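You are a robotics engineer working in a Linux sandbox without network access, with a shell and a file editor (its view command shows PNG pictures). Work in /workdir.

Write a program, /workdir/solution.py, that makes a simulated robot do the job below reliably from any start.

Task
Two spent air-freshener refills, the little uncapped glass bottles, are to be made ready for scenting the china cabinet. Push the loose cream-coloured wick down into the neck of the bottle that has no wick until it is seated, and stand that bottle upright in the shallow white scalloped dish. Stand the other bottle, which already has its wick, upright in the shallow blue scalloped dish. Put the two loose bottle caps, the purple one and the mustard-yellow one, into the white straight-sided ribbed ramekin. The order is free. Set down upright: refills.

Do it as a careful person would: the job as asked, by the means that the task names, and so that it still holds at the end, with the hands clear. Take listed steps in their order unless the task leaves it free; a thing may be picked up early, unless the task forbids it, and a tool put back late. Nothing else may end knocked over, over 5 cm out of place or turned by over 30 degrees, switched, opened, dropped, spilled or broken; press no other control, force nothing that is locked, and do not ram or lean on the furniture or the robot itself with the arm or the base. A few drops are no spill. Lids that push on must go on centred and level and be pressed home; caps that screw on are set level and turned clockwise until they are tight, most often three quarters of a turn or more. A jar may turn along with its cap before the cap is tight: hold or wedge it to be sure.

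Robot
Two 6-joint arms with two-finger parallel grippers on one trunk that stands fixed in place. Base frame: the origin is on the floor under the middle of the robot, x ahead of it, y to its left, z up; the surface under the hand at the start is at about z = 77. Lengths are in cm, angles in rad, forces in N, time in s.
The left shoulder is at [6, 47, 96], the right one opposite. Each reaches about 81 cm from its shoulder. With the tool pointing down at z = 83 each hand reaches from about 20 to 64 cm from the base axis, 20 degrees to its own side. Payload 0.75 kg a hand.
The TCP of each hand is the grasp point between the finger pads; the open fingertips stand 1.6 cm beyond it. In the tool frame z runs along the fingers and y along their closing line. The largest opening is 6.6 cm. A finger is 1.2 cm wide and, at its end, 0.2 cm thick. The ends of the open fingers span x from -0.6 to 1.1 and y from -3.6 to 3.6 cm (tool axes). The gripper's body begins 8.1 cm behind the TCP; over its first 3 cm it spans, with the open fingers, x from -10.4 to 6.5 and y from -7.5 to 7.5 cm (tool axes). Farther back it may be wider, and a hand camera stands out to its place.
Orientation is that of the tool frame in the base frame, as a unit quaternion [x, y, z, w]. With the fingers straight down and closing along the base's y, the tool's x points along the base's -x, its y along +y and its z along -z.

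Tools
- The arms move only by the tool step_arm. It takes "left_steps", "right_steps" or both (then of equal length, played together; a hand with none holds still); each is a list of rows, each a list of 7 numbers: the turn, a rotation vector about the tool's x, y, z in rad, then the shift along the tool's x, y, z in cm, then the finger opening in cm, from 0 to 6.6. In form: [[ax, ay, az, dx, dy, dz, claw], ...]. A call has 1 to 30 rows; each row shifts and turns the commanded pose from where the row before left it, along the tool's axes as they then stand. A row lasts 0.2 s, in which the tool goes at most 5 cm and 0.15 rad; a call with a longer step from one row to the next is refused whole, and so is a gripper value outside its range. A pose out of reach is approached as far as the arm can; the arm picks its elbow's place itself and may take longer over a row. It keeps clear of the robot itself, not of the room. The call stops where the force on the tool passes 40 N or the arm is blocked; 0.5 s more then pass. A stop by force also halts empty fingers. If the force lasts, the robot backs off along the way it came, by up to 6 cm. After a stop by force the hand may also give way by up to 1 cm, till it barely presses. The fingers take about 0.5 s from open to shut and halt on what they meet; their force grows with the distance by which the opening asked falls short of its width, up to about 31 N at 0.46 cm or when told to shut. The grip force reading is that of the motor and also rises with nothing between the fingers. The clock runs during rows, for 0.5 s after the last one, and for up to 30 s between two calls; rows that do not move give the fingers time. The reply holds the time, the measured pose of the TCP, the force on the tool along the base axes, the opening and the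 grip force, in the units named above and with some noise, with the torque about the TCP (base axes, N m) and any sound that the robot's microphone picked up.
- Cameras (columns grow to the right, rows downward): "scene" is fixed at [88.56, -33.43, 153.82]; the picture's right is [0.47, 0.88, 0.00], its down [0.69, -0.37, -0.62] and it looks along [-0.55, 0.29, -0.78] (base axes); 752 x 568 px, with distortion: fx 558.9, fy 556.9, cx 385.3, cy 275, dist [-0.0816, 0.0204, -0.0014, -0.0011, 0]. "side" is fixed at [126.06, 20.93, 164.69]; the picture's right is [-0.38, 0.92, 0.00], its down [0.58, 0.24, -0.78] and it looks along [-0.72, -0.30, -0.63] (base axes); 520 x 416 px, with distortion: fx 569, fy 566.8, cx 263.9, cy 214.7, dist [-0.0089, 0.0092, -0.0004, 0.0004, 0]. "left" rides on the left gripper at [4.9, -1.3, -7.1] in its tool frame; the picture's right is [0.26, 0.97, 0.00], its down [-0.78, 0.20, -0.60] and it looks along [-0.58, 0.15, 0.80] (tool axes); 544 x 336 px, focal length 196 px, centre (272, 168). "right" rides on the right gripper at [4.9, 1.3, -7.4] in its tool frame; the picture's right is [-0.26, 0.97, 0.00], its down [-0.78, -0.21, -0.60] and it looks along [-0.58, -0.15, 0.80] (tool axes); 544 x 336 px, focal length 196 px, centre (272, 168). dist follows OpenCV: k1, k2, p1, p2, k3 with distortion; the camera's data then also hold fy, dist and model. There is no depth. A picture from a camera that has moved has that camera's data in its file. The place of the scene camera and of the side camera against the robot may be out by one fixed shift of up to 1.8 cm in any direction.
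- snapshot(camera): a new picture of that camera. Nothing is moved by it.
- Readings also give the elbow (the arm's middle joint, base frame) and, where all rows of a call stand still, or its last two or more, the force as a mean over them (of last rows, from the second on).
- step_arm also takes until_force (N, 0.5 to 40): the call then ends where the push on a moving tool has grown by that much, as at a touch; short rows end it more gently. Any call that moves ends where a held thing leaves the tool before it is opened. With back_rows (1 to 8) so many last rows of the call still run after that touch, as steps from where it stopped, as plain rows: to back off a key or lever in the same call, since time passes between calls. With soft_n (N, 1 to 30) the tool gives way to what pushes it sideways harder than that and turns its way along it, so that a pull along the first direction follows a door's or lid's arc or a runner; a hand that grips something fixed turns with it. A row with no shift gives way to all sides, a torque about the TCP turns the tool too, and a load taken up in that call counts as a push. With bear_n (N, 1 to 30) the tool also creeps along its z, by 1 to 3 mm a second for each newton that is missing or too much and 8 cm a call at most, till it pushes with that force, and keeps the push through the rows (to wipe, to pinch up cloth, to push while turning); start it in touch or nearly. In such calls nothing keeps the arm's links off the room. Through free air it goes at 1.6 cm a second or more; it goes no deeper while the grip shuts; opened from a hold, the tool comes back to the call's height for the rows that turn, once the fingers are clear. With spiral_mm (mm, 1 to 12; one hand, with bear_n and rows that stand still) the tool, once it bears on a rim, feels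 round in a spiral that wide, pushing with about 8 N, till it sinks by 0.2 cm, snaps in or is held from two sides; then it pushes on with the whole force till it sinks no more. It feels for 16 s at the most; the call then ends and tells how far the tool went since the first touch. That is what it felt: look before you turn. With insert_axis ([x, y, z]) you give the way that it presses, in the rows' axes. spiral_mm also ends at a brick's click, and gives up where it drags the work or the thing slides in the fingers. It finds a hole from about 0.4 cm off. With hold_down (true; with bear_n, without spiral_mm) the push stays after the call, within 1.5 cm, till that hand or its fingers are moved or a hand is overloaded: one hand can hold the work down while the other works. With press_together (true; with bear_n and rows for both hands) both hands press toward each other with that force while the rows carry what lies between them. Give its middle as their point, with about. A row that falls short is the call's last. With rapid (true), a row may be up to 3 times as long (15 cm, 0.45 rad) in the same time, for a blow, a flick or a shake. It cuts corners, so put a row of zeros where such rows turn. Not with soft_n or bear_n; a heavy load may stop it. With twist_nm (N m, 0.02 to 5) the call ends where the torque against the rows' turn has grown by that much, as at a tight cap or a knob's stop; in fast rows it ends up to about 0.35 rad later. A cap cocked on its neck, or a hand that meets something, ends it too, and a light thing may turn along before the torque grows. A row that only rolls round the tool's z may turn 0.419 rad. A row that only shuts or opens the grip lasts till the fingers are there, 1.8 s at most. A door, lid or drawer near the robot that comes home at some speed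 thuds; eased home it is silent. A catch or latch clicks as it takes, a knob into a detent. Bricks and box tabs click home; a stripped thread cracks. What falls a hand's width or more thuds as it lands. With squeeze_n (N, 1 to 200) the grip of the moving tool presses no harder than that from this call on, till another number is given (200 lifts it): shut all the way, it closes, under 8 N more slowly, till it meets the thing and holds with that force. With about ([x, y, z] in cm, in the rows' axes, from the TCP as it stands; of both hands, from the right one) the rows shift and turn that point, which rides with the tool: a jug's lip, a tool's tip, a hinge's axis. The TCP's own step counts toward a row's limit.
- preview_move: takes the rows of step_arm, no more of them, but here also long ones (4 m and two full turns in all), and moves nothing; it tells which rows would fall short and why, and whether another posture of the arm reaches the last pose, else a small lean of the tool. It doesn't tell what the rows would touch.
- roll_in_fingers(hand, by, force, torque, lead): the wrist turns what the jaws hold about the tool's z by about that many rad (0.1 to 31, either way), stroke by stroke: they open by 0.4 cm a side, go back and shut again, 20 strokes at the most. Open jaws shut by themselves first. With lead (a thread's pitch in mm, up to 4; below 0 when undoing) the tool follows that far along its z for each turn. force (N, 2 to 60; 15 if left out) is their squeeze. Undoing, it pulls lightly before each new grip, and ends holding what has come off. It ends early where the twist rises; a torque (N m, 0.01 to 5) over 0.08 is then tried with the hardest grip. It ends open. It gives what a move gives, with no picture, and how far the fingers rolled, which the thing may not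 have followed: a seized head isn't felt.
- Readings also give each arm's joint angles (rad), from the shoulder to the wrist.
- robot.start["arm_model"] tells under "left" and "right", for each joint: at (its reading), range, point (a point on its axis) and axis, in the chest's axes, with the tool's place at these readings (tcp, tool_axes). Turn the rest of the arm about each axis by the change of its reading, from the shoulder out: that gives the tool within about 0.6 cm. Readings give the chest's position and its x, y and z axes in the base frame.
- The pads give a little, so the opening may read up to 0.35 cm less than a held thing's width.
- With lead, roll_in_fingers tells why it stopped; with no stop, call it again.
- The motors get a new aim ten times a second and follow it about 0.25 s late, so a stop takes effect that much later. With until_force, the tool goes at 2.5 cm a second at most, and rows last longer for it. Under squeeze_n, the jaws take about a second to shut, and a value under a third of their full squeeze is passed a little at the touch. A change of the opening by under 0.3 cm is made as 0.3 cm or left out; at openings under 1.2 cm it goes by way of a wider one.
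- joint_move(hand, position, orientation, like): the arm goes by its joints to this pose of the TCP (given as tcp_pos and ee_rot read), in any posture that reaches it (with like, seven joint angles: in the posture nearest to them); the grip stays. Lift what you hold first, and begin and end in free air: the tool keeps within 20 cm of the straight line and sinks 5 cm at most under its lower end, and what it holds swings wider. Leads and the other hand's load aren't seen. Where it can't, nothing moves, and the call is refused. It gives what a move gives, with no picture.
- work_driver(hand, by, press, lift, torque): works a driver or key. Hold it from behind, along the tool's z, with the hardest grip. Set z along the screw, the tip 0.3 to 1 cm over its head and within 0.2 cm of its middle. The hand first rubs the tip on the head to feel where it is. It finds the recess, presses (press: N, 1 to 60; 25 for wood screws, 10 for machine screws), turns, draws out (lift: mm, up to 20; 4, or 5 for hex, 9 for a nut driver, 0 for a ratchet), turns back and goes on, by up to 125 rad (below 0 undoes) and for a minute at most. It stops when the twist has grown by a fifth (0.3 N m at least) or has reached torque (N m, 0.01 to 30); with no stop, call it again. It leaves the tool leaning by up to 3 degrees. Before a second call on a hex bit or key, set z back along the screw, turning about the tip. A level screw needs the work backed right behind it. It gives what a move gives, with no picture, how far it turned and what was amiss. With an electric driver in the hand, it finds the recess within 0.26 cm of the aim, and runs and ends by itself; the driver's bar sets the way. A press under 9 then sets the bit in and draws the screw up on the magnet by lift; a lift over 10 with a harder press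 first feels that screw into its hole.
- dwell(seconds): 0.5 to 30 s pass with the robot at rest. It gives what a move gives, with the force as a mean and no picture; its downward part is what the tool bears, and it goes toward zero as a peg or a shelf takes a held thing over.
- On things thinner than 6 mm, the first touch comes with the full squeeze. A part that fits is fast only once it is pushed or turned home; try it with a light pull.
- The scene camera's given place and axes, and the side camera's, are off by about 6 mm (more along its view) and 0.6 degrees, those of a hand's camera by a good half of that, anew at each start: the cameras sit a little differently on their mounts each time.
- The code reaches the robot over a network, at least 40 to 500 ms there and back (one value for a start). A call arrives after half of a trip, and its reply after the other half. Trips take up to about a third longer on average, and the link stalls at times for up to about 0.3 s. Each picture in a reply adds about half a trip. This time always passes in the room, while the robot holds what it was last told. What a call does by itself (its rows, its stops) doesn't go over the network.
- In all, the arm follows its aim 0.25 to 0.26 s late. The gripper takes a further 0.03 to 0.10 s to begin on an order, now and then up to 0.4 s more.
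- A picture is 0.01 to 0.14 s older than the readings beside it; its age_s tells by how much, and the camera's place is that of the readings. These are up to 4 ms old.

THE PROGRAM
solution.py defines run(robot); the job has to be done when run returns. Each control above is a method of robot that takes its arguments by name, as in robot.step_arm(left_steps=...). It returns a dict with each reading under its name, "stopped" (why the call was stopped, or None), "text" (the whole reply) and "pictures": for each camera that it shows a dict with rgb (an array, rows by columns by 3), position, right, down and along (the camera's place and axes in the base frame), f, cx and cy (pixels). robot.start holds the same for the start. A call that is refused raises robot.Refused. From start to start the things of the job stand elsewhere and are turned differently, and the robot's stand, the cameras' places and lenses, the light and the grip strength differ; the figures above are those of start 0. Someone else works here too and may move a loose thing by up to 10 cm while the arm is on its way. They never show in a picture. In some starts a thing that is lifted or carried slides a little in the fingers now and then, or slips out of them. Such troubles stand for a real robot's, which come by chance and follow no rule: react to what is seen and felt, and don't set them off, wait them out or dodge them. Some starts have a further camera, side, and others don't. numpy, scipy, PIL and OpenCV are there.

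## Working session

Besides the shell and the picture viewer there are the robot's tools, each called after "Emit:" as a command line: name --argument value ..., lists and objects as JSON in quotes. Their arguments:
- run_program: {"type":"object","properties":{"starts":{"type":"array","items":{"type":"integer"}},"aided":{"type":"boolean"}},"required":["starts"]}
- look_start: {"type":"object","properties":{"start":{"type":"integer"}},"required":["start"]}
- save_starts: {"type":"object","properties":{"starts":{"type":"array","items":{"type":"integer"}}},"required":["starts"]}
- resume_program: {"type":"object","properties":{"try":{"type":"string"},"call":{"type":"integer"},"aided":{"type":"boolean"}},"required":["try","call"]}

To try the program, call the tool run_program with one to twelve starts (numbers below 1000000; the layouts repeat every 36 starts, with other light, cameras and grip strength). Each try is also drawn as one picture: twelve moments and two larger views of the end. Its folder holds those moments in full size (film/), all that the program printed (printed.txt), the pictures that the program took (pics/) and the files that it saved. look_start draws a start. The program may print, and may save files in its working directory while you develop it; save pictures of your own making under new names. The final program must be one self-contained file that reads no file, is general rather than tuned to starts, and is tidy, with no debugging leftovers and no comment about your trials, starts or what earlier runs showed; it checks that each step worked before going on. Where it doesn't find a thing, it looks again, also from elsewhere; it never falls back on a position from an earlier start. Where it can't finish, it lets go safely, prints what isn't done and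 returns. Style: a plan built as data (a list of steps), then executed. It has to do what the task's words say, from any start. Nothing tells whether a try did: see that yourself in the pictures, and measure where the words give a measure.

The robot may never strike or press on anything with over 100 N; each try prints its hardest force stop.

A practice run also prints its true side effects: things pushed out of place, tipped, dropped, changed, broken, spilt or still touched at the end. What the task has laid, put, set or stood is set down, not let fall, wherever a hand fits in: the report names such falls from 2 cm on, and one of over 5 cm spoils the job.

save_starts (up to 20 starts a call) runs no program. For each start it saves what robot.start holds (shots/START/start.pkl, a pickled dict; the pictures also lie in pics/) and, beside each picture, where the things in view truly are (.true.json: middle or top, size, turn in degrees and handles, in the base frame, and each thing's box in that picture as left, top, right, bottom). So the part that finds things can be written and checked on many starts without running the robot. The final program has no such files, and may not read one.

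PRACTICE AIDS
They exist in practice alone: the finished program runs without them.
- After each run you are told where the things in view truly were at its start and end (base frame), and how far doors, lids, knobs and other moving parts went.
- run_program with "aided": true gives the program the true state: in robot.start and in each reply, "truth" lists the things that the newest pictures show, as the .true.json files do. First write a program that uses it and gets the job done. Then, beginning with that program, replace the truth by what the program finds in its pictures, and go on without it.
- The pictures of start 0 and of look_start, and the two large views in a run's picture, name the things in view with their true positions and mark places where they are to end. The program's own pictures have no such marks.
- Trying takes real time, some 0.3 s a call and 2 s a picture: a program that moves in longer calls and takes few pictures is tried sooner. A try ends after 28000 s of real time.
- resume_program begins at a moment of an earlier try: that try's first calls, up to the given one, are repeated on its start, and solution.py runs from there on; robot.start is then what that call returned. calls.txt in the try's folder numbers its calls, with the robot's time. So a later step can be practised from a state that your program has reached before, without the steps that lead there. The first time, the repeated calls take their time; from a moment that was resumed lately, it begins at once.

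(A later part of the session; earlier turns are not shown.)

```bash
cd /workdir/dev; sed -n 1,320p p4_job.py
```

```text
# ---------------------------------------------------------------- the job

@dataclass(frozen=True)
class Grip:
    """How a thing is taken: how far from its foot, with what opening beforehand and what squeeze."""
    height: float
    opening: float
    squeeze: float


@dataclass
class Hold:
    """A thing in the hand, in tool axes, and the posture in which it was taken."""
    name: str
    thing: Thing
    tilt: float
    taken_at: np.ndarray = None

    def placed(self, tcp, axes):
        return replace(self.thing, foot=tcp + axes @ self.thing.foot, axis=axes @ self.thing.axis)

    def slide(self, length):
        self.thing = replace(self.thing, foot=self.thing.at(length))

    @property
    def hang(self):
        """How far the foot is below the TCP when the thing is upright."""
        return float(-self.thing.foot @ self.thing.axis)

    @property
    def load(self):
        kind, axis = KINDS[self.thing.kind], self.thing.axis
        ring = kind.radius * circle(12) @ np.array([Y, np.cross(axis, Y), axis])
        return np.vstack([self.thing.at(height) + ring for height in np.linspace(0, 0.7 * kind.height, 3)])


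@dataclass(order=True)
class Way:
    """A way to carry a thing to a vessel or to a spot on the table with one hand."""
    cost: float = np.inf
    arm: Arm = field(default=None, compare=False)
    tilt: float = field(default=None, compare=False)
    place: object = field(default=None, compare=False)


GRIPS = {"bottle": Grip(3.1, OPEN, 25), "purple cap": Grip(3.4, 5.0, 14), "yellow cap": Grip(3.4, 5.0, 14),
         "wick": Grip(WICK_GRASP, 3.0, 200)}
VESSELS = ("white dish", "blue dish", "ramekin")
CAPS = ("purple cap", "yellow cap")
BOTTLES = ("wicked bottle", "bare bottle")
LEAST_SCORE = {"wick": 0.75, "yellow cap": 0.65, "purple cap": 0.55}
FOUND = 0.5
TILTS, RIGHTING_TILT = (0.15, 0.35, 0.55, 0.7, 0.85, 1.0), 0.95
IMPOSSIBLE = 15
CLEAR_LEVEL = TABLE + 12.5
BETWEEN_ARMS = np.array([36.0, -2.0, TABLE])
PRESS_POINT = np.array([1.0, 0.0, 0.4])

# Places for the right hand to look from, mirrored for the left: the TCP, and the hand's swing, tilt and roll.
VANTAGES = [(40, -32, 103, -0.6, -0.55, 0), (34, -18, 98, -0.6, -0.55, 0), (28, -4, 98, -0.6, -0.3, 0),
            (34, -4, 98, 1.2, -0.55, 0), (40, -4, 100, 1.2, 0.1, 0), (46, -4, 98, 0.6, 0.3, 0),
            (58, -18, 98, 0, 0.3, 0), (46, -18, 98, -0.6, -0.3, 0), (58, -20, 98, -0.6, 0.3, 0),
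            (36, -24, 96, -0.2, 1.2, 0.5), (36, -36, 95, 0.1, 1.25, 0), (44, -38, 97, 0.6, 0.3, 0),
            (52, -32, 98, 1.2, -0.3, 0), (46, -32, 98, 1.2, -0.55, 0)]
PARKED = (30, -47, 105, 0, 0.1, 0)


def kind_of(name):
    return "bottle" if name in BOTTLES else name


def posture(arm, x, y, z, swing, tilt, roll):
    tcp = np.array([x, y * arm.sign, z], float)
    facing = heading(bearing(tcp - arm.shoulder) + swing * arm.sign)
    return arm.solve(tcp, hand_axes(-Z, facing, tilt) @ turn(Z, roll * arm.sign))


def grasp_point(thing, tilt):
    """Where the thing's axis crosses the tool's z: nearer the fingertips for a thin thing that lies."""
    if thing.upright:
        return 0 * Z
    fingertip = 1.6 * np.sin(tilt) + 0.6 * np.cos(tilt) + (0 if thing.kind == "wick" else 0.5)
    return Z * max(0.0, (fingertip - KINDS[thing.kind].radius) / np.sin(tilt))


def foreseen_hold(name, thing, tilt):
    axis = -np.array([np.sin(tilt), 0, np.cos(tilt)])
    return Hold(name, replace(thing, foot=grasp_point(thing, tilt) - axis * GRIPS[thing.kind].height, axis=axis), tilt)


def handy_place(arm, point):
    """The place on the way from the shoulder to a point at which the arm works best."""
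    return flat(arm.shoulder) + 47 * unit(flat(point - arm.shoulder)) + Z * TABLE


class Job:
    """What is known of the table, and the skills that the steps are made of."""

    def __init__(self, robot):
        self.arms = [Arm(robot, "right"), Arm(robot, "left")]
        self.active, self.views = None, []
        self.things, self.unseen, self.seated = {}, set(), False

    def others(self, *names):
        return [thing for name, thing in self.things.items() if name not in names]

    def known(self, name):
        if name not in self.things:
            raise Trouble(f"the {name} is not to be seen")
        return self.things[name]

    def note(self, name, thing):
        self.things[name] = thing
        self.unseen.discard(name)

    def inside(self, name, vessel):
        return name in self.things and vessel in self.things and name != vessel \
            and span(self.things[name].middle - self.things[vessel].foot) < 3.4

    # ---- getting about

    def travel(self, arm, q, level=CLEAR_LEVEL):
        held = arm.held
        arm.follow(route(arm, q, self.others(held and held.name), held.load if held else NO_LOAD, level))
        self.check_hold(arm)

    def park(self, arm):
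        if arm.gap(arm.goal, posture(arm, *PARKED)) > 5:
            self.travel(arm, posture(arm, *PARKED), CLEAR_LEVEL + 7)

    def use(self, arm):
        """Give the table to one arm, which has to see it for itself."""
        if arm is not self.active:
            self.survey(arm)

    @staticmethod
    def check_hold(arm):
        if arm.held and arm.opening < 0.25:
            hold, arm.held = arm.held, None
            raise Trouble(f"the {hold.name} is not in the hand")

    # ---- looking

    def take_stock(self):
        """Look the whole table over, with the left hand as well if the right one misses something."""
        self.unseen = {*VESSELS, *CAPS, *BOTTLES, "wick"}
        for arm in self.arms:
            if self.unseen:
                self.survey(arm)

    def survey(self, arm):
        for other in self.arms:
            if other is not arm:
                self.park(other)
        self.active, self.views = arm, []
        arm.grip(OPEN)
        for vantage in VANTAGES:
            self.travel(arm, posture(arm, *vantage), CLEAR_LEVEL + 5)
            self.views.append(arm.snap())
        if not arm.calibrated:
            arm.calibrate(self.views)
        for name in VESSELS + CAPS:
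            self.find(self.views, name, WORK_LOW, WORK_HIGH, TABLE)
        self.name_bottles(self.candidates(self.views, "bottle", WORK_LOW, WORK_HIGH, TABLE))
        if "bare bottle" in self.things and self.things["bare bottle"].proud:
            self.things.pop("wick", None)
            self.unseen.discard("wick")
        else:
            self.seated = False
            self.find(self.views, "wick", WORK_LOW, WORK_HIGH, TABLE)

    def candidates(self, views, kind, low, high, level):
        """What may be a thing of this kind between two corners, best first."""
        found = search(views, kind, low, high, level, lying=kind == "wick")
        if kind == "bottle" and len(views) > 1:
            for dish in (self.things[name] for name in VESSELS[:2] if name in self.things):
                found += search(views, kind, dish.foot[:2] - 4, dish.foot[:2] + 4, dish.level + KINDS[dish.kind].floor, most=1)
        if kind in CAPS and not any(cap.score > 0.8 for cap in found):
            found += search(views, kind, low, high, level, lying=True)
        return best_first(thing for thing in found if thing.score > LEAST_SCORE.get(kind, FOUND))

    def name_bottles(self, found):
        """Tell the bottles apart by their wicks and by where they last were."""
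        def doubt(name, bottle):
            last = self.things.get(name)
            moved = min(span(bottle.foot - last.foot), 15) if last else 0
            return moved - 40 * bottle.score + 20 * (bool(bottle.proud) != bool(last.proud if last else name == BOTTLES[0]))

        found = [replace(bottle, proud=WICK_PROUD * (wick_shadow(self.views, bottle) > 0.3)) for bottle in found]
        pairs = [(name, bottle) for name in BOTTLES for bottle in found if bottle.proud or name == "bare bottle"]
        while pairs:
            name, bottle = min(pairs, key=lambda pair: doubt(*pair))
            self.note(name, bottle)
            pairs = [pair for pair in pairs if pair[0] != name and span(pair[1].foot - bottle.foot) > 3.5]

    def find(self, views, name, low, high, level, least=0.0):
        """Look for a thing between two corners and note where it is. Tells whether it was there."""
        rivals = [self.things[other] for other in (BOTTLES if name in BOTTLES else VESSELS[:VESSELS.index(name)]
                                                   if name in VESSELS else ("ramekin",))
                  if other != name and other in self.things]
        found = [thing for thing in self.candidates(views, kind_of(name), low, high, level)
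                 if thing.score > least and all(span(thing.middle - rival.middle) > 3.5 for rival in rivals)]
        if name in CAPS and "ramekin" in self.things and not (found and found[0].score > 0.8):
            cap = cap_in_ramekin(views, name, self.things["ramekin"])
            found = [cap] if cap else found
        if found:
            self.note(name, replace(found[0], proud=self.things[name].proud if name in self.things else 0.0))
        return bool(found)

    def notice(self, view, name):
        """Find a thing again in one picture, where it was or farther off. What stands in it has gone along."""
        last = self.known(name)
        contents = [other for other in CAPS + BOTTLES if name in VESSELS and self.inside(other, name)]
        if not any(self.find([view], name, last.middle[:2] - reach, last.middle[:2] + reach, last.level, least)
                   for reach, least in ((3, 0.0), (14, 0.65))):
            return False
        for other in contents:
            self.things[other] = replace(self.things[other], foot=self.things[other].foot + self.things[name].foot - last.foot)
        return True

    @staticmethod
    def lookout(arm, point, q, level, aside=0.0):
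        """A posture at this height, facing as in q, from which the camera sees a point beside the fingertips."""
        axes = arm.pose(q)[1]
        facing, full_tilt = unit(flat(np.cross(axes[:, 1], Z))), np.arccos(-axes[2, 2])
        above, height = flat(point) + Z * level + np.cross(Z, facing) * aside, level - point[2]
        tilts = (full_tilt,) if arm.held else (full_tilt, 0.6 * full_tilt, 0.0, 0.6, 0.9)
        for tilt in (0.45, 0.7) if arm.held and arm.held.name == "wick" else tilts:
            found = arm.solve(above - facing * (height * np.tan(tilt) - 2.0 / np.cos(tilt)), hand_axes(-Z, facing, tilt), q)
            if found is not None and room_from_robot(arm.pose(found)[0] + GRIPPER_BODY @ arm.pose(found)[1].T) > 1:
                return found
        return arm.keep_wrist(q, above)

    @staticmethod
    def glance(arm):
        view = arm.snap()
        if arm.held:
            view.hide(arm.tcp + arm.held.load @ arm.axes.T, margin=3)
        return view

    def look_for(self, arm, name, q, level=CLEAR_LEVEL, aside=0.0):
        """Go and see where a thing is now; if it has gone, look from higher up and from either side."""
        for rise, shift in ((0, aside), (9, 7), (9, -7)):
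            self.travel(arm, self.lookout(arm, self.known(name).middle, q, level + rise, shift), level)
            view = self.glance(arm)
            if self.notice(view, name):
                return view
        raise Trouble(f"the {name} is no longer where it was")

    def free_spot(self, wish, name):
        """A spot of bare table with room around it, as near as may be to the wished one."""
        spots = grid(np.maximum(wish[:2] - 15, (26, -45)), wish[:2] + 15, 1.0)
        spots = spots[colour_share(self.views, "wood", spots[:, None] + np.vstack([0 * Z, 3 * circle(6)])) > 0.6]
        if not len(spots):
            raise Trouble("there is no free spot on the table")
        room = np.array([min(thing.distance(spot[None] + Z) for thing in self.others(name)) for spot in spots])
        level = np.median([thing.level for thing in self.things.values()])
        return flat(spots[np.argmax(np.minimum(room, 6.5) - 0.25 * span(spots - wish))]) + Z * level

    # ---- taking and leaving

    def grasp_stance(self, arm, name, tilt):
        thing = self.things[name]
        grip, things = GRIPS[thing.kind], self.others(name)
        if thing.upright:
            return best_stance(arm, thing.at(grip.height), 0 * Z, tilt, grip.opening, things)
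        axes = hand_axes(-thing.axis, -Z, tilt)
        return rate(arm, thing.at(grip.height) - axes @ grasp_point(thing, tilt), axes, grip.opening, things, NO_LOAD, 6.0)

    def release_stance(self, arm, hold, place):
        """The best posture for standing the held thing in a vessel, or at a spot on the table."""
        spots = [place]
        if isinstance(place, str):
            spots = [self.known(place).at(KINDS[place].floor)]
            if place == "ramekin":
                spots = spots[0] + 1.45 * circle(12) @ turn(Z, bearing(spots[0] - arm.shoulder)).T
        opening = 2 * KINDS[hold.thing.kind].radius + 0.8
        return min(best_stance(arm, spot, hold.thing.foot, hold.tilt, opening, self.others(hold.name), hold.load[12:])
                   for spot in spots)

    def best_way(self, name, place):
        thing, best = self.known(name), Way()
        for arm, tilt in product(self.arms, TILTS if thing.upright else (RIGHTING_TILT,)):
            cost = 0.5 * tilt ** 2 + 0.7 * (arm is not self.active) + self.grasp_stance(arm, name, tilt).cost
            if cost < best.cost:
                cost += self.release_stance(arm, foreseen_hold(name, thing, tilt), place).cost
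                best = min(best, Way(cost, arm, tilt, place))
        return best

    def pick(self, arm, name, tilt):
        """Take a thing up, following it if it has been moved."""
        self.use(arm)
        arm.grip(GRIPS[kind_of(name)].opening)
        for _ in range(4):
            expected, stance = self.known(name), self.grasp_stance(arm, name, tilt)
            if stance.cost > IMPOSSIBLE:
                raise Trouble(f"the {arm.side} hand cannot get at the {name}")
            first = self.look_for(arm, name, stance.q, aside=4.0 * (name == "wick"))
            thing, stance = self.things[name], self.grasp_stance(arm, name, tilt)
            if thing.upright != expected.upright:
                raise Trouble(f"the {name} has toppled")
            if span(thing.middle - expected.middle) > 3.5 or stance.cost > IMPOSSIBLE:
                continue
            hover = max(thing.top[2] + thing.upright * thing.proud + 2.4, arm.pose(stance.q)[0][2] + 3.0)
            self.travel(arm, self.lookout(arm, thing.middle, stance.q, hover) if thing.upright
                        else arm.at_height(stance.q, hover), hover)
            second = arm.snap()
            self.things[name] = refine([first, second], thing)
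            stance = self.grasp_stance(arm, name, tilt)
            if refine([second], self.things[name]).score > FOUND and stance.cost < IMPOSSIBLE:
                self.travel(arm, arm.at_height(stance.q, hover), hover)
                return self.take(arm, name, tilt, stance.q)
        raise Trouble(f"the {name} does not stay in view")

    def take(self, arm, name, tilt, q):
        """Go down on a thing and grip it; a wick is gripped with the fingertips on the table."""
        thing, grip = self.things[name], GRIPS[kind_of(name)]
        if name != "wick" and arm.lower(q, 0.9):
```

```bash
cd /workdir/dev; sed -n 320,620p p4_job.py; cat rec.py; cat nv.sh build.sh; cat replay.py; cat t9.py
```

```text
        if name != "wick" and arm.lower(q, 0.9):
            raise Trouble(f"the hand met something above the {name}")
        if name == "wick" and not (arm.lower(arm.shifted(q, -1.5 * Z), 0.3) and arm.tcp[2] < arm.pose(q)[0][2] + 0.9):
            raise Trouble("the fingertips did not meet the table beside the wick")
        arm.grip(0.0, squeeze_n=grip.squeeze)
        arm.rest()
        if not -0.5 < arm.opening - 2 * KINDS[thing.kind].radius < 0.5:
            raise Trouble(f"the fingers did not close on the {name}")
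        if name == "wick":
            crossing = arm.tcp + arm.axes @ grasp_point(thing, tilt)
            axis = unit(np.cross(arm.axes[:, 1], Z))
            thing = refine([arm.snap()], replace(thing, foot=crossing + axis * dot(thing.foot - crossing, axis), axis=axis))
        foot, axis = arm.axes.T @ (thing.foot - arm.tcp), arm.axes.T @ thing.axis
        if name != "wick":
            foot, axis = foot * [1, 0, 1], unit(axis * [1, 0, 1])
        arm.held = Hold(name, replace(thing, foot=foot, axis=axis), tilt, arm.joints)
        arm.rise(2.0)
        self.check_hold(arm)

    def deliver(self, arm, place):
        """Carry the held thing low over the table to its place, see that the place is still there, and stand it on it."""
        hold, vessel = arm.held, place if isinstance(place, str) else None
        level = TABLE + hold.hang + (6.2 if vessel == "ramekin" else 4.8)
        for _ in range(4):
            stance = self.release_stance(arm, hold, place)
            if stance.cost > IMPOSSIBLE:
                break
            self.travel(arm, arm.at_height(stance.q, level), level)
            if vessel:
                expected = self.things[vessel]
                if not self.notice(self.glance(arm), vessel):
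                    self.look_for(arm, vessel, stance.q, level, aside=6.0)
                moved = self.things[vessel].foot - expected.foot
                if span(moved) > 1.0:
                    continue
                stance.q = arm.shifted(stance.q, moved)
                self.travel(arm, arm.at_height(stance.q, level), level)
            stands = arm.lower(arm.shifted(stance.q, -1.5 * Z), 0.4)
            self.check_hold(arm)
            if not stands or arm.tcp[2] - arm.pose(stance.q)[0][2] > (2.0 if vessel == "ramekin" else 3.2):
                raise Trouble(f"the {hold.name} did not come to stand where it should")
            return self.let_go(arm, arm.pose(stance.q)[0][2] - hold.hang)
        raise Trouble(f"the {arm.side} hand cannot get the {hold.name} to its place")

    def let_go(self, arm, level):
        """Open the hand round a thing that rests on this level, and rise clear of it."""
        hold, arm.held = arm.held, None
        thing = hold.placed(arm.tcp, arm.axes)
        thing = replace(thing, axis=Z if thing.upright else unit(flat(thing.axis)))
        self.things[hold.name] = replace(thing, foot=thing.foot + Z * (level - thing.level))
        cramped = self.inside(hold.name, "ramekin")
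        for opening in (arm.opening + 0.6, arm.opening + 1.4 if cramped else GRIPS[thing.kind].opening):
            arm.grip(min(opening, OPEN))
        arm.rise(3.0)
        arm.go(arm.at_height(arm.goal, max(CLEAR_LEVEL, arm.tcp[2])), step=1.5)

    def carry(self, name, way):
        if way.cost > IMPOSSIBLE + 5:
            raise Trouble(f"neither hand can get the {name} to its place")
        self.pick(way.arm, name, way.tilt)
        self.deliver(way.arm, way.place)
        way.arm.grip(OPEN)
        self.look_for(way.arm, name, way.arm.goal)

    def put(self, name, vessel):
        """Stand a thing in a vessel, by way of the table where it lies awkwardly or no one hand reaches both."""
        for _ in range(4):
            thing, way = self.known(name), self.best_way(name, vessel)
            if way.cost > 5:
                spot = self.free_spot(BETWEEN_ARMS if thing.upright else thing.middle, name)
                if span(spot - thing.foot) > 8 or not thing.upright:
                    detour = self.best_way(name, spot)
                    way = detour if detour.cost + 3 < way.cost else way
            self.carry(name, way)
            if self.is_in(name, vessel):
                return
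        raise Trouble(f"the {name} did not get into the {vessel}")

    def is_in(self, name, vessel):
        if name in self.unseen or not self.inside(name, vessel):
            return False
        thing = self.things[name]
        return vessel == "ramekin" or (thing.upright and span(thing.foot - self.things[vessel].foot) < 1.6)

    # ---- the wick

    def neck_stance(self, arm, hold, name):
        """The posture in which the held wick is as deep in the bottle as the fingers allow."""
        depth = hold.hang - 1.9
        return best_stance(arm, self.known(name).top - Z * depth, hold.thing.foot, hold.tilt, 2.5,
                           self.others(name, hold.name), rise=depth + 2)

    def fit_wick(self, name, bottle):
        """Take the wick by its dark end, find the neck with its tip, and push it home."""
        arm = self.arms[0]
        if not self.known(bottle).proud:
            hold = foreseen_hold(name, self.known(name), WICK_TILT)
            arm = min(self.arms, key=lambda arm: self.grasp_stance(arm, name, WICK_TILT).cost + 3 * (arm.side == "left"))
            thing, handy = self.things[bottle], handy_place(arm, self.things[bottle].foot)
            if not thing.upright or span(thing.foot - handy) > 11 or self.neck_stance(arm, hold, bottle).cost > 2.5:
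                self.carry(bottle, self.best_way(bottle, self.free_spot(handy, bottle)))
            self.pick(arm, name, WICK_TILT)
            self.thread(arm, bottle, self.aim(arm, bottle))
        self.press_home(arm, bottle)

    def aim(self, arm, name):
        """Look at the neck and at the upright wick from both sides, and give the posture for going in."""
        hold = arm.held
        for _ in range(4):
            expected, stance = self.things[name], self.neck_stance(arm, hold, name)
            if stance.cost > IMPOSSIBLE:
                break
            views = [self.look_for(arm, name, stance.q, expected.top[2] + hold.hang + 3.0)]
            bottle, stance = self.things[name], self.neck_stance(arm, hold, name)
            if span(bottle.foot - expected.foot) > 3.5 or stance.cost > IMPOSSIBLE:
                continue
            axes = arm.pose(stance.q)[1]
            for aside in (-3.5, 3.5):
                tcp = bottle.top + Z * 2.0 - unit(flat(axes[:, 2])) * 2.5 + axes[:, 1] * aside - axes @ hold.thing.foot
                self.travel(arm, arm.keep_wrist(stance.q, tcp), tcp[2])
                views.append(self.glance(arm))
            bottle, slide = refine(views[1:], bottle, 0.6), wick_slide(views, hold.thing)
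            hold.slide(slide if abs(slide) > 0.4 else 0.0)
            if bottle.score > FOUND:
                self.things[name] = bottle
                return stance.q
        raise Trouble(f"the wick cannot be brought over the {name}")

    def dab(self, arm, name, q, offset):
        """Lower the tip on the collar, always in the same way. Tells whether it met it, and how far from the hole."""
        hold, (tcp, axes) = arm.held, arm.pose(q)

        def with_tip(height):
            return arm.shifted(q, self.things[name].top + offset + Z * height - axes @ hold.thing.foot - tcp)

        def collar_in_view():
            view = self.glance(arm)
            self.check_hold(arm)
            bottle = refine([view], self.things[name], 0.3)
            if bottle.score < FOUND:
                raise Trouble(f"the {name} is no longer under the wick")
            return view, bottle

        run_in = 0.02 * np.where(with_tip(-1.0) - with_tip(1.2) < -2e-3, -1, 1)
        arm.go(with_tip(1.5) - run_in, step=0.8)
        view, bottle = collar_in_view()
        self.things[name] = replace(bottle, foot=flat(bottle.foot) + Z * self.things[name].level)
        bare = view.sample(bottle.top + COLLAR_SPOTS)[0]
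        arm.creep(with_tip(1.2) - run_in)
        arm.creep(with_tip(1.2))
        met = arm.lower(with_tip(-1.2), 0.15, give=0.22)
        return met, tip_on_collar(*collar_in_view(), bare)

    def thread(self, arm, name, q):
        """Dab the tip on the collar and correct what it misses by, until it goes in; then lower the wick and let go."""
        hold, offset = arm.held, 0 * Z
        for count in range(14):
            met, miss = self.dab(arm, name, q, offset)
            top = self.things[name].top

            def depth():
                return (top - hold.placed(arm.tcp, arm.axes).foot)[2]

            if met:
                hold.slide(depth())
            if span(miss) < (0.1 if met else 0.3):
                arm.lower(arm.shifted(arm.goal, -Z * (hold.hang - 1.9 - depth())), 0.25, give=0.3 if met else 0.6)
                self.check_hold(arm)
                if depth() > 2.0:
                    break
            elif not met:
                hold.slide(wick_slide([arm.snap()], hold.thing))
            offset = offset - 0.8 * miss + (0.07 * heading(2.4 * count) if span(miss) < 0.06 else 0)
            arm.rise(max(depth(), 0) + 1.2)
        else:
            raise Trouble("the wick does not find the neck")
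        arm.held = None
        del self.things[hold.name]
        self.things[name] = replace(self.things[name], proud=WICK_PROUD)
        arm.grip(2.5)
        arm.rise(6.0, step=0.8)

    def press_stance(self, arm, name):
        stance = best_stance(arm, self.things[name].top + Z * WICK_PROUD, PRESS_POINT, WICK_TILT, 0.0, self.others(name), rise=4.0)
        if stance.cost > IMPOSSIBLE:
            raise Trouble("the hand cannot get at the wick in the bottle")
        return stance

    def press_home(self, arm, name):
        """Press on the wick with the shut fingers until it stands no prouder than a seated one."""
        self.use(arm)
        if span(arm.tcp - self.things[name].foot) > 4:
            self.look_for(arm, name, self.press_stance(arm, name).q)
        top, stance = self.things[name].top, self.press_stance(arm, name)
        above = arm.shifted(stance.q, Z * 4.0)
        self.travel(arm, above, arm.pose(above)[0][2])
        arm.grip(0.0)
        for _ in range(5):
            met = arm.lower(arm.shifted(stance.q, -1.2 * Z), 0.3)
            proud = (arm.tcp + arm.axes @ PRESS_POINT - top)[2]
            if proud < WICK_PROUD + 0.5:
                break
        self.seated = met and proud < WICK_PROUD + 0.5
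        arm.rise(4.0, step=0.8)
        arm.grip(OPEN)
        self.look_for(arm, name, arm.goal, CLEAR_LEVEL + 1)

    def is_seated(self, name, bottle):
        return self.seated

    # ---- when something goes wrong

    def put_back(self, arm):
        arm.rise(2.5)
        arm.hop(arm.command)
        self.check_hold(arm)
        if arm.held:
            hold = arm.held
            self.travel(arm, arm.shifted(hold.taken_at, Z * 4), max(arm.tcp[2], arm.pose(hold.taken_at)[0][2] + 4))
            arm.lower(arm.shifted(hold.taken_at, -1.5 * Z), 0.4)
            self.let_go(arm, self.things[hold.name].level)

    def withdraw(self, arm):
        if arm.held:
            arm.lower(arm.at_height(arm.goal, TABLE + 1), 0.4)
            self.let_go(arm, TABLE)
        arm.grip(min(arm.opening + 1.5, OPEN))
        arm.go(arm.at_height(arm.goal, max(CLEAR_LEVEL + 2, arm.tcp[2])), step=1.0)
        arm.hop(arm.command)

    def make_safe(self):
        """Put back whatever is still held, and lift the open hand clear."""
        for arm in self.arms:
            for action in (self.put_back, self.withdraw) if arm.held else (self.withdraw,):
                try:
                    action(arm)
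                except Trouble as trouble:
                    print(f"While making safe: {trouble}.")


# ---------------------------------------------------------------- the plan

@dataclass(frozen=True)
class Step:
    """One step: a skill, the check that it has worked, the thing, where it goes, and a step that comes first."""
    skill: Callable
    check: Callable
    thing: str
    goal: str
    after: "Step" = None

    def done(self, job):
        return self.check(job, self.thing, self.goal)

    def due(self, job):
        return not self.done(job) and (self.after is None or self.after.done(job))

    def __str__(self):
        return f"the {self.thing} into the {self.goal}"


FIT_WICK = Step(Job.fit_wick, Job.is_seated, "wick", "bare bottle")
PLAN = [
    Step(Job.put, Job.is_in, "purple cap", "ramekin"),
    Step(Job.put, Job.is_in, "yellow cap", "ramekin"),
    Step(Job.put, Job.is_in, "wicked bottle", "blue dish"),
    FIT_WICK,
    Step(Job.put, Job.is_in, "bare bottle", "white dish", after=FIT_WICK),
]
TRIES = 5


def run(robot):
    job, tries = Job(robot), dict.fromkeys(PLAN, 0)
    for _ in range(TRIES * len(PLAN)):
        try:
            job.take_stock()
            if not any(step.due(job) and tries[step] < TRIES for step in PLAN):
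                break
            for step in sorted(PLAN, key=lambda step: tries[step] // 2):
                if step.due(job) and tries[step] < TRIES:
                    tries[step] += 1
                    step.skill(job, step.thing, step.goal)
                    if not step.done(job):
                        raise Trouble(f"{step} has not worked")
        except Trouble as trouble:
            print(f"Trouble: {trouble}.")
            job.make_safe()
    try:
        for arm in job.arms:
            job.park(arm)
    except Trouble as trouble:
        print(f"While parking: {trouble}.")
    for step in PLAN:
        print(f"{'Done' if step.done(job) else 'NOT DONE'}: {step}.")


# ---- development only: record every call
import pickle as _pickle, traceback as _tb, time as _time
np.set_printoptions(suppress=True, precision=2, linewidth=200)
_TN={'white dish':'white scent dish','blue dish':'blue scent dish','ramekin':'ramekin','purple cap':'lavender refill cap','yellow cap':'vanilla refill cap','bare bottle':'vanilla refill bottle','wicked bottle':'lavender refill bottle','wick':'vanilla wick'}
class _Rec:
    def __init__(s, robot):
        s._r = robot; s.start = robot.start; s.Refused = robot.Refused; s.log = []; s.truth = {}; s.notes = []
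        s._t(robot.start); s.t0 = _time.time()
    def _t(s, r):
        for t in r.get('truth') or []:
            o = s.truth.get(t['name']); s.truth[t['name']] = t
            if o and t['name'] in _TN.values() and (np.linalg.norm(np.subtract(o['centre'], t['centre'])) > 0.25 or abs(o.get('tilt',0)-t.get('tilt',0))>3):
                s.note('      truth', t['name'], t['centre'], t.get('tilt'))
    def note(s, *a): s.notes.append(' '.join(map(str, (len(s.log),) + a)))
    def __getattr__(s, n):
        def f(**kw):
            if len(s.log) > MAX_CALLS: raise _Abort
            try: r = getattr(s._r, n)(**kw)
            except s._r.Refused as e:
                s.log.append((n, kw, str(e))); s.note('REFUSED', n, e); raise
            s.log.append((n, kw, r)); s._t(r)
            odd = [l for l in r['text'].split('\n') if n != 'snapshot' and not l.startswith(('left_', 'right_', 'chest', 'time', 'right joints', 'left joints', 'stops so far'))]
            if odd: s.note('  !!', n, [o[:150] for o in odd])
            return r
        return f
_R = [None]
def _fmt(v):
    if isinstance(v, Arm): return v.side
    if isinstance(v, Thing): return '%s%s%s sc %.2f%s' % (v.kind, v.foot, '' if v.upright else v.axis, v.score, ' proud' if v.proud else '')
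    if isinstance(v, (View, list, dict, Hold)): return ''
    if isinstance(v, tuple): return ' '.join(map(_fmt, v))
    if isinstance(v, float): return '%.2f' % v
    return str(v)
def _trace(owner, name, after=None, args=True):
    f = getattr(owner, name) if not isinstance(owner, dict) else owner[name]
    def g(*a, **k):
        try: r = f(*a, **k)
        except Trouble as e:
            _R[0].note(name, 'TROUBLE', e); raise
        _R[0].note(name, _fmt(tuple(a[1:])) if args else '', '->', _fmt(r), after(a, r) if after else '')
        return r
    if isinstance(owner, dict): owner[name] = g
    else: setattr(owner, name, g)
def _tw():
    w, b = (_R[0].truth.get(n) for n in ('vanilla wick', 'vanilla refill bottle'))
    return ('true wick %s t%s bottle %s t%s' % (w['centre'], w['tilt'], b['centre'], b['tilt'])) if w and b else ''
_trace(Job, 'survey', lambda a, r: 'unseen %s' % a[0].unseen + ''.join('\n      %s: %s' % (n, _fmt(t)) for n, t in a[0].things.items()))
_trace(Job, 'best_way', lambda a, r: '%.2f %s %s' % (r.cost, r.arm and r.arm.side, r.tilt))
_trace(Job, 'notice', lambda a, r: a[2] + ': ' + _fmt(a[0].things[a[2]]), False)
_trace(Job, 'take', lambda a, r: '%s op %.2f foot %s q %s' % (a[2], a[1].opening, a[1].held.thing.foot, a[1].joints), False)
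_trace(Job, 'let_go', lambda a, r: '', False)
_trace(Job, 'aim', lambda a, r: _fmt(a[0].things[a[2]]), False)
def _dab(a, r):
    f = unit(flat(a[1].axes[:, 2])); s = np.cross(Z, f); h = a[1].held; d = h.placed(a[1].tcp, a[1].axes).foot - a[0].things[a[2]].top
    return 'MISS %.2f %.2f offset %.2f %.2f model %.2f %.2f z %.2f bottle %s %s' % (r[1] @ f, r[1] @ s, a[4] @ f, a[4] @ s, d @ f, d @ s, d[2], a[0].things[a[2]].foot, _tw())
_trace(Job, 'dab', _dab, False)
_trace(Job, 'thread', lambda a, r: _tw(), False)
_trace(Job, 'press_home', lambda a, r: 'seated %s %s' % (a[0].seated, _tw()), False)
_trace(Arm, 'calibrate', lambda a, r: '%s %s' % (np.degrees(a[0].offsets), a[0].mount[:3]))
_creep = Arm.creep; _SH = []
def _cr(s, q, *a):
    _creep(s, q, *a); _SH.append(s.tcp - s.pose(q)[0])
Arm.creep = _cr
_lower = Arm.lower
def _lo(s, end, *a, **k):
    del _SH[:]; r = _lower(s, end, *a, **k)
    _R[0].note('lower', r, 'r %.0f' % span(s.tcp - s.shoulder), 'left %.2f' % (s.tcp[2] - s.pose(end)[0][2]), 'xy', _SH[-1][:2], 'Fz %.1f' % s.force[2], 'short', ' '.join('%.0f' % (100 * v[2]) for v in _SH))
    return r
Arm.lower = _lo
_trace(globals(), 'wick_slide', None, False)
class _Abort(BaseException): pass
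_safe = Job.make_safe; _NT = [0]; MAX_TROUBLE, MAX_CALLS = 2, 1100
def _ms(s):
    _R[0].note('MAKE SAFE', _tb.format_exc().strip().split('\n')[-1]); _NT[0] += 1; _safe(s)
    if _NT[0] >= MAX_TROUBLE: raise _Abort
Job.make_safe = _ms
_run = run
def run(robot):
    r = _R[0] = _Rec(robot)
    try: _run(r)
    except _Abort: print('aborted')
    except Exception: print(_tb.format_exc()[-900:])
    finally:
        r.note('wall', round(_time.time() - r.t0), 'from', round(r.t0) % 10000)
        open('notes.txt', 'w').write('\n'.join(r.notes) + '\n')
        if type(robot).__name__ != 'Replay': _pickle.dump((r.start, r.log), open('log.pkl', 'wb'))
#!/bin/bash
# compact view of a run's notes
grep -v "truth\|^      [a-z]" /workdir/runs/$1/notes.txt | sed -E 's/Way\(.*\) ([0-9inf])/\1/; s/<run_path>.//; s/ -> None//; s/(notice  -> True [a-z ]+): [a-z ]+/\1/' | awk -v a=${2:-0} -v b=${3:-9999} '$1>=a && $1<=b' | cut -c1-${4:-200}
#!/bin/bash
cd /workdir/dev; cat "$@" > ../solution.py; python -m py_compile ../solution.py && wc -l ../solution.py
import pickle,glob,sys,numpy as np
sys.path.insert(0,'/workdir')
from common import save,tile
np.set_printoptions(suppress=True,precision=2,linewidth=200)
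def getlog(run): return pickle.load(open(glob.glob(f'/workdir/runs/{run}/log.pkl')[0],'rb'))
class End(BaseException): pass
class Replay:
    replay=True
    class Refused(Exception): pass
    def __init__(s,run):
        s.start,s.log=getlog(run);s.i=0;s.truth={t['name']:t for t in s.start.get('truth',[])}
    def __getattr__(s,n):
        def f(**kw):
            if s.i>=len(s.log) or s.log[s.i][0]!=n: raise End(f'call {s.i}: {n}')
            r=s.log[s.i][2];s.i+=1
            if isinstance(r,str): raise s.Refused(r)
            for t in r.get('truth') or []: s.truth[t['name']]=t
            return r
        return f
def allviews(run,S,ncal={'right':10,'left':7}):
    """calibrated hand views of a run: list of (call index, side, view)"""
    R=Replay(run);A={h:S.Arm(R,h) for h in('left','right')};V=[]
    for i,(n,kw,r) in enumerate(R.log):
        if isinstance(r,str): continue
        if n=='snapshot':
            if kw['camera'] in A:
                R.i=i-1;a=A[kw['camera']];V.append((i,kw['camera'],a.snap()));V[-1][2].reading=a.reading
                vs=[v for _,h,v in V if h==a.side]
                if len(vs)==ncal[a.side]: a.calibrate(vs)
        else:
            for a in A.values(): a.reading=r
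    for n,kw,r in R.log[::-1]:
        if not isinstance(r,str):
            for t in r.get('truth') or []: R.truth[t['name']]=t
    for t in R.start.get('truth',[]): R.truth[t['name']]=t
    return A,V,R
def u8(v): return np.clip(v.rgb,0,255).astype(np.uint8)
from t6 import *
from replay import Replay
import time
for run in sys.argv[1:]:
    R=Replay(run); J=S.Job(R); vs,T=loadtour(f'/tmp/w/t_{run}_r.pkl'); J.views=vs; J.active=J.arms[0]; t0=time.time()
    for name in S.VESSELS+S.CAPS: J.find(vs,name,S.WORK_LOW,S.WORK_HIGH,77)
    J.name_bottles(J.candidates(vs,'bottle',S.WORK_LOW,S.WORK_HIGH,77)); J.find(vs,'wick',S.WORK_LOW,S.WORK_HIGH,77)
    print(run,'%.0fs'%(time.time()-t0),{n:(t.foot.round(1).tolist(),round(t.score,2)) for n,t in J.things.items()})
    for st in S.PLAN:
        t0=time.time()
        if st.thing!='wick':
            w=J.best_way(st.thing,st.goal); print('  ',st,round(w.cost,2),w.arm and w.arm.side,w.tilt,'%.1fs'%(time.time()-t0))
        else:
            a=J.arms[0]; h=S.foreseen_hold('wick',J.things['wick'],S.WICK_TILT); b=J.things['bare bottle']
            print('   wick',J.grasp_stance(a,'wick',S.WICK_TILT).cost,J.neck_stance(a,h,'bare bottle').cost,S.span(b.foot-a.shoulder),J.free_spot(S.handy_place(a,b.foot),'bare bottle'),J.free_spot(S.BETWEEN_ARMS,'yellow cap'))
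```

```bash
cd /workdir; ls runs | tail -12; ls runs/011_start1; ./dev/nv.sh 011_start1 | head -70
```

```text
010_start14
010_start2
010_start20
010_start33
010_start5
010_start9
011_start1
011_start14
011_start2
011_start20
011_start5
011_start9
calls.txt
film
film.png
log.pkl
notes.txt
pics
printed.txt
solution.py
49 calibrate  [ 0.   -0.07  0.03  4.46 -1.93  1.56] [0.36 0.1  0.06]
49 survey right unseen set()
49 best_way purple cap ramekin -> 3.06 left 0.35
98 calibrate  [-0.    0.1   0.05  4.32 -1.55 -0.92] [ 0.49  0.05 -0.47]
98 survey left unseen set()
102 notice  -> True purple cap[ 28.5  -14.62  77.53] sc 0.89
110 lower False r 65 left -0.43 xy [-0.1   0.03] Fz 5.1 short -63 -42 -50 -43
113 take  purple cap op 2.42 foot [0.47 0.   2.29] q [-1.22  1.06  0.64 -0.01  1.09  0.  ]
116 notice  -> True ramekin[54.34  7.59 76.97] sc 1.00
131 lower True r 64 left 1.44 xy [ 0.13 -0.22] Fz 10.0 short -36 -39 -55 -40 -39 -37 -45 -43 -43 -42 -49 -46 -9 25
135 let_go  
139 notice  -> True purple cap[55.58  6.27 77.97] sc 0.72
139 best_way yellow cap ramekin -> 17.98 right 0.85
139 best_way yellow cap [38.   -3.   77.03] -> 0.76 right 0.15
188 survey right unseen set()
192 notice  -> True yellow cap[ 45.23 -24.46  76.98] sc 0.92
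200 lower False r 45 left 0.00 xy [-0.12  0.13] Fz 5.3 short -14 -14 -15 0
203 take  yellow cap op 2.39 foot [ 0.32 -0.    3.14] q [ 0.53  0.46  1.77  0.01  0.77 -0.  ]
217 lower True r 54 left 1.55 xy [-0.09  0.29] Fz 12.6 short -21 -26 -24 -22 -16 -25 -21 -20 -21 -19 -21 0 38
221 let_go  
225 notice  -> True yellow cap[37.75 -2.63 77.03] sc 0.92
225 best_way yellow cap ramekin -> 14.48 left 0.15
274 survey left unseen set()
278 notice  -> True yellow cap[39.86 -2.8  77.11] sc 0.87
286 lower False r 60 left -0.19 xy [-0.2  -0.04] Fz 5.5 short -48 -50 -35 -19
289 take  yellow cap op 2.42 foot [0.26 0.   2.93] q [-0.97  0.95  0.84 -0.    1.2  -0.  ]
292 notice  -> True ramekin[54.04  7.73 77.  ] sc 0.94
307 lower True r 61 left 1.42 xy [0.44 0.24] Fz 7.5 short -49 -35 -47 -34 -26 -26 -28 -31 -30 -33 -17 -1 6 24
311 let_go  
315 notice  -> True yellow cap[53.84  5.99 79.25][-0.59  0.81  0.  ] sc 0.53
315 best_way wicked bottle blue dish -> 1.45 right 0.15
364 survey right unseen set()
368 notice  -> True wicked bottle[ 40.78 -12.67  76.83] sc 0.73 proud
381 lower False r 49 left 0.05 xy [-0.18  0.24] Fz 5.3 short -18 -6 -11 -10 -6 -13 -7 -1 5
384 take  wicked bottle op 3.95 foot [ 0.4 -0.   3. ] q [0.79 0.56 1.6  0.   0.84 0.01]
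387 notice  -> True blue dish[24.9   1.98 76.69] sc 1.00
401 lower True r 53 left 1.57 xy [-0.25  0.35] Fz 13.5 short -25 -20 -17 -20 -19 -21 -21 -21 -26 -21 -22 5 41
405 let_go  
409 notice  -> True wicked bottle[24.6   2.48 77.09] sc 0.58 proud
413 notice  -> True wick[ 33.87 -22.99  77.46][-0.02  1.    0.  ] sc 1.00
430 lower True r 41 left 1.09 xy [-0.29  0.05] Fz 12.7 short -25 -15 -11 -12 -29 -25 -28 -28 -25 -25 -27 -3 25
435 take  wick op 0.49 foot [4.04 0.05 3.9 ] q [ 0.97  0.71  1.49 -0.3   1.39 -0.51]
439 notice  -> False bare bottle: bottle[ 55.37 -31.54  76.96] sc 0.92
442 notice  -> True bare bottle[ 55.24 -31.68  76.96] sc 0.98
448 wick_slide  -> 0.04 
448 aim  -> [ 0.02  0.26  1.94  1.45  0.74 -1.96] bottle[ 55.21 -31.66  76.97] sc 0.94
469 lower False r 51 left -0.18 xy [-0.29  0.15] Fz 4.2 short -20 -16 -13 -11 -22 -15 -24 -16 -16 -14 -28 -25 -28 -27 -23 -18
471 dab  -> False [-0.95 -0.15  0.  ] MISS -0.71 0.65 offset 0.00 0.00 model -0.14 0.33 z -1.42 bottle [ 55.89 -30.77  76.97] true wick [54.7, -32.9, 86.1] t105 bottle [55.0, -33.3, 80.0] t0
473 wick_slide  -> -0.52 
477 dab TROUBLE the bare bottle is no longer under the wick
477 thread TROUBLE the bare bottle is no longer under the wick
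477 MAKE SAFE Trouble: the bare bottle is no longer under the wick
485 lower True r 41 left 4.30 xy [-0.   -0.04] Fz 12.4 short -19 -18 -3 37
486   !! step_arm ['heard: thud']
489 let_go  
543 survey right unseen set()
548 notice  -> True wick[ 33.58 -10.39  77.29][ 0.04 -1.    0.  ] sc 1.00
565 lower True r 41 left 1.30 xy [ 0.06 -0.1 ] Fz 16.8 short -15 -14 -4 -12 -6 -15 -14 -9 -12 -13 -5 13 43
570 take  wick op 0.49 foot [3.09 0.1  3.35] q [0.64 0.4  2.11 0.96 0.54 1.34]
574 notice  -> False bare bottle: bottle[ 55.24 -31.75  76.96] sc 0.94
577 notice  -> True bare bottle[ 55.   -32.13  76.96] sc 0.98
583 wick_slide  -> -0.22 
583 aim  -> [ 0.01  0.3   1.97  1.52  0.74 -2.06] bottle[ 54.96 -32.11  76.99] sc 0.91
605 lower False r 50 left -0.21 xy [-0.21  0.01] Fz 4.3 short 7 -3 4 -5 1 1 1 -7 -7 -7 -9 -14 -11 -17 -25 -28 -21
607 dab  -> False [-1.24 -0.39  0.  ] MISS -1.08 0.72 offset 0.00 0.00 model -0.18 0.17 z -1.44 bottle [ 55.33 -31.61  76.99] true wick [54.5, -33.7, 85.0] t104 bottle [54.7, -33.7, 80.0] t0
609 wick_slide  -> 0.16 
613 dab TROUBLE the bare bottle is no longer under the wick
613 thread TROUBLE the bare bottle is no longer under the wick
613 MAKE SAFE Trouble: the bare bottle is no longer under the wick
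621 lower True r 42 left 4.54 xy [0.14 0.1 ] Fz 17.0 short -3 -6 18 56
```

View /workdir/start0/pics/000_scene.png

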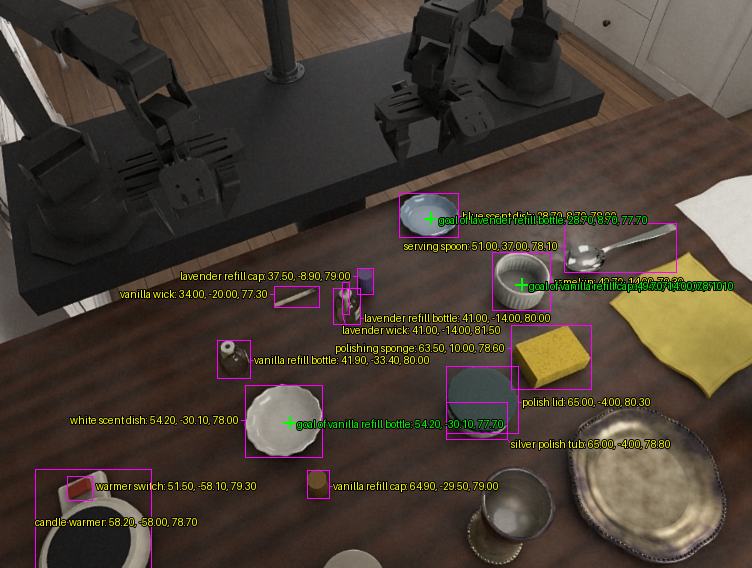

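```bash
cd /workdir; grep -v "truth\|lower" runs/011_start2/notes.txt | sed -E 's/Way\(.*\) ([0-9inf])/\1/' | cut -c1-150 | awk '/survey/{c++} c>=3' | head -75; cat dev/t6.py | head -40
```

```text
188 survey right -> None unseen set()
      white dish: white dish[ 57.7  -12.42  77.35] sc 0.89
      blue dish: blue dish[38.57 -0.39 77.29] sc 1.00
      ramekin: ramekin[58.99  7.72 77.39] sc 0.74
      purple cap: purple cap[60.52  6.48 78.53] sc 0.43
      yellow cap: yellow cap[ 67.34 -25.91  77.48] sc 0.81
      bare bottle: bottle[ 42.28 -38.63  77.08] sc 0.95
      wicked bottle: bottle[ 46.74 -14.83  77.23] sc 0.86 proud
      wick: wick[ 39.56 -24.75  77.69][0.02 1.   0.  ] sc 0.99
192 notice  -> True yellow cap: yellow cap[ 67.44 -25.98  77.48] sc 0.85
203 take  -> None yellow cap op 2.39 foot [1.47 0.   2.56] q [ 0.25  0.91  0.99  0.38  0.79 -0.74]
220 let_go  -> None 
224 notice  -> True yellow cap: yellow cap[30.04 -7.39 76.94] sc 0.93
224 best_way yellow cap ramekin -> 15.02 left 0.55
273 survey left -> None unseen set()
      white dish: white dish[ 57.39 -10.2   76.76] sc 1.00
      blue dish: blue dish[37.8   1.1  76.83] sc 1.00
      ramekin: ramekin[57.96 10.02 76.87] sc 0.81
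      purple cap: purple cap[59.53  8.6  77.7 ] sc 0.76
      yellow cap: yellow cap[29.54 -6.56 77.07] sc 0.97
      bare bottle: bottle[86.06 -9.26 77.11] sc 0.57
      wicked bottle: bottle[ 46.46 -12.86  77.09] sc 0.78 proud
      wick: wick[ 39.82 -16.92  77.5 ][-0.06 -1.    0.  ] sc 0.85
277 notice  -> True yellow cap: yellow cap[29.56 -6.54 77.07] sc 0.93
289 take  -> None yellow cap op 2.41 foot [ 1.58 -0.    2.76] q [-1.3   0.76  1.3   0.6   0.81 -1.26]
292 notice  -> True ramekin: ramekin[57.82 10.09 76.87] sc 0.97
309 let_go  -> None 
313 notice  -> True yellow cap: yellow cap[60.73  9.33 79.12][-0.53  0.85  0.  ] sc 0.56
313 best_way wicked bottle blue dish -> 1.03 right 0.15
362 survey right -> None unseen set()
      white dish: white dish[ 57.69 -12.4   77.37] sc 0.90
      blue dish: blue dish[38.58 -0.39 77.26] sc 1.00
      ramekin: ramekin[59.26  8.27 77.38] sc 0.71
      purple cap: purple cap[61.17  7.14 78.55] sc 0.47
      yellow cap: yellow cap[58.98  8.53 80.11][0.79 0.62 0.  ] sc 0.32
      bare bottle: bottle[ 42.28 -38.62  77.06] sc 0.96
      wicked bottle: bottle[ 46.76 -14.83  77.31] sc 0.88 proud
      wick: wick[ 39.55 -24.75  77.69][0.02 1.   0.  ] sc 0.99
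366 notice  -> True wicked bottle: bottle[ 46.82 -14.92  77.31] sc 0.80 proud
382 take  -> None wicked bottle op 3.87 foot [0.38 0.   2.97] q [0.66 0.64 1.43 0.   0.92 0.  ]
385 notice  -> True blue dish: blue dish[38.74 -0.43 77.26] sc 1.00
402 let_go  -> None 
406 notice  -> True wicked bottle: bottle[38.96 -0.35 77.66] sc 0.62 proud
410 notice  -> True wick: wick[ 39.68 -24.66  77.69][0.01 1.   0.  ] sc 1.00
432 take  -> None wick op 0.49 foot [ 3.85 -0.06  3.78] q [ 0.84  0.78  1.33 -0.33  1.45 -0.6 ]
436 notice  -> True bare bottle: bottle[ 40.35 -37.57  77.06] sc 0.73
442 wick_slide  -> -2.34 
448 notice  -> False bare bottle: bottle[ 40.35 -37.57  77.06] sc 0.73
451 notice  -> True bare bottle: bottle[ 41.99 -38.53  77.06] sc 0.99
457 wick_slide  -> -0.36 
457 aim  -> [-0.17  0.01  2.57 -1.26 -0.75  0.63] bottle[ 42.22 -38.41  77.14] sc 0.81
481 dab  -> False [-1.24 -0.32  0.  ] MISS -1.16 0.54 offset 0.00 0.00 model -0.12 0.29 z -1.24 bottle [ 42.8  -37.86  77.14] true wick [42.0, -37.9, 
483 wick_slide  -> 0.20 
508 dab TROUBLE the bare bottle is no longer under the wick
508 thread TROUBLE the bare bottle is no longer under the wick
508 MAKE SAFE <run_path>.Trouble: the bare bottle is no longer under the wick
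518   !! step_arm ['heard: thud']
521 let_go  -> None 
575 survey right -> None unseen {'ramekin'}
      white dish: white dish[ 57.69 -12.44  77.39] sc 0.91
      blue dish: blue dish[38.58 -0.36 77.27] sc 0.99
      ramekin: ramekin[59.26  8.27 77.38] sc 0.71
      purple cap: purple cap[61.16  7.19 78.5 ] sc 0.46
      yellow cap: yellow cap[60.45  9.47 78.23] sc 0.34
      bare bottle: bottle[ 41.95 -38.49  77.02] sc 0.98
      wicked bottle: bottle[38.83 -0.31 77.76] sc 0.76 proud
      wick: wick[ 40.07 -11.96  77.71][-0.03 -1.    0.  ] sc 0.99
624 survey left -> None unseen set()
      white dish: white dish[ 57.38 -10.25  76.71] sc 1.00
      blue dish: blue dish[37.78  1.09 76.84] sc 1.00
      ramekin: ramekin[58.31 10.56 76.82] sc 0.71
      purple cap: purple cap[60.12  9.22 77.87] sc 0.49
      yellow cap: yellow cap[59.29 11.54 77.65] sc 0.60
      bare bottle: bottle[86.03 -9.22 77.17] sc 0.56
      wicked bottle: bottle[38.12  1.19 77.29] sc 0.53 proud
from lv import *
import sol as S, glob, time
TN={'white dish':['white scent dish'],'blue dish':['blue scent dish'],'ramekin':['ramekin'],'purple cap':['lavender refill cap'],'yellow cap':['vanilla refill cap'],'bottle':['vanilla refill bottle','lavender refill bottle'],'wick':['vanilla wick']}
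def loadtour(p):
    vs,g,T=pickle.load(open(p,'rb'))
    for v in vs: v.balance(g)
    return vs,T
if __name__=='__main__':
  for p in sys.argv[1:]:
    vs,T=loadtour(p); t0=time.time(); out=[]
    for kind,names in TN.items():
        f=S.search(vs,kind,S.WORK_LOW,S.WORK_HIGH,lying=kind=='wick')
        s=''
        for n in names:
            c=np.array(T[n]['centre']); m=[t for t in f if S.span(t.middle-c)<3.5]
            f=[t for t in f if S.span(t.middle-c)>=3.5]
            s+=' | %.2f d%s'%(m[0].score,m[0].middle-c)+(' sh%.2f'%S.wick_shadow(vs,m[0]) if kind=='bottle' else '') if m else ' | MISSED'
        out.append('  %-10s%s   false: %s'%(kind,s,'; '.join('%.2f@%s'%(t.score,t.foot.round(1)) for t in f[:2] if t.score>0.3)))
    print(p[7:],'%.0fs'%(time.time()-t0)); print('\n'.join(out))
```

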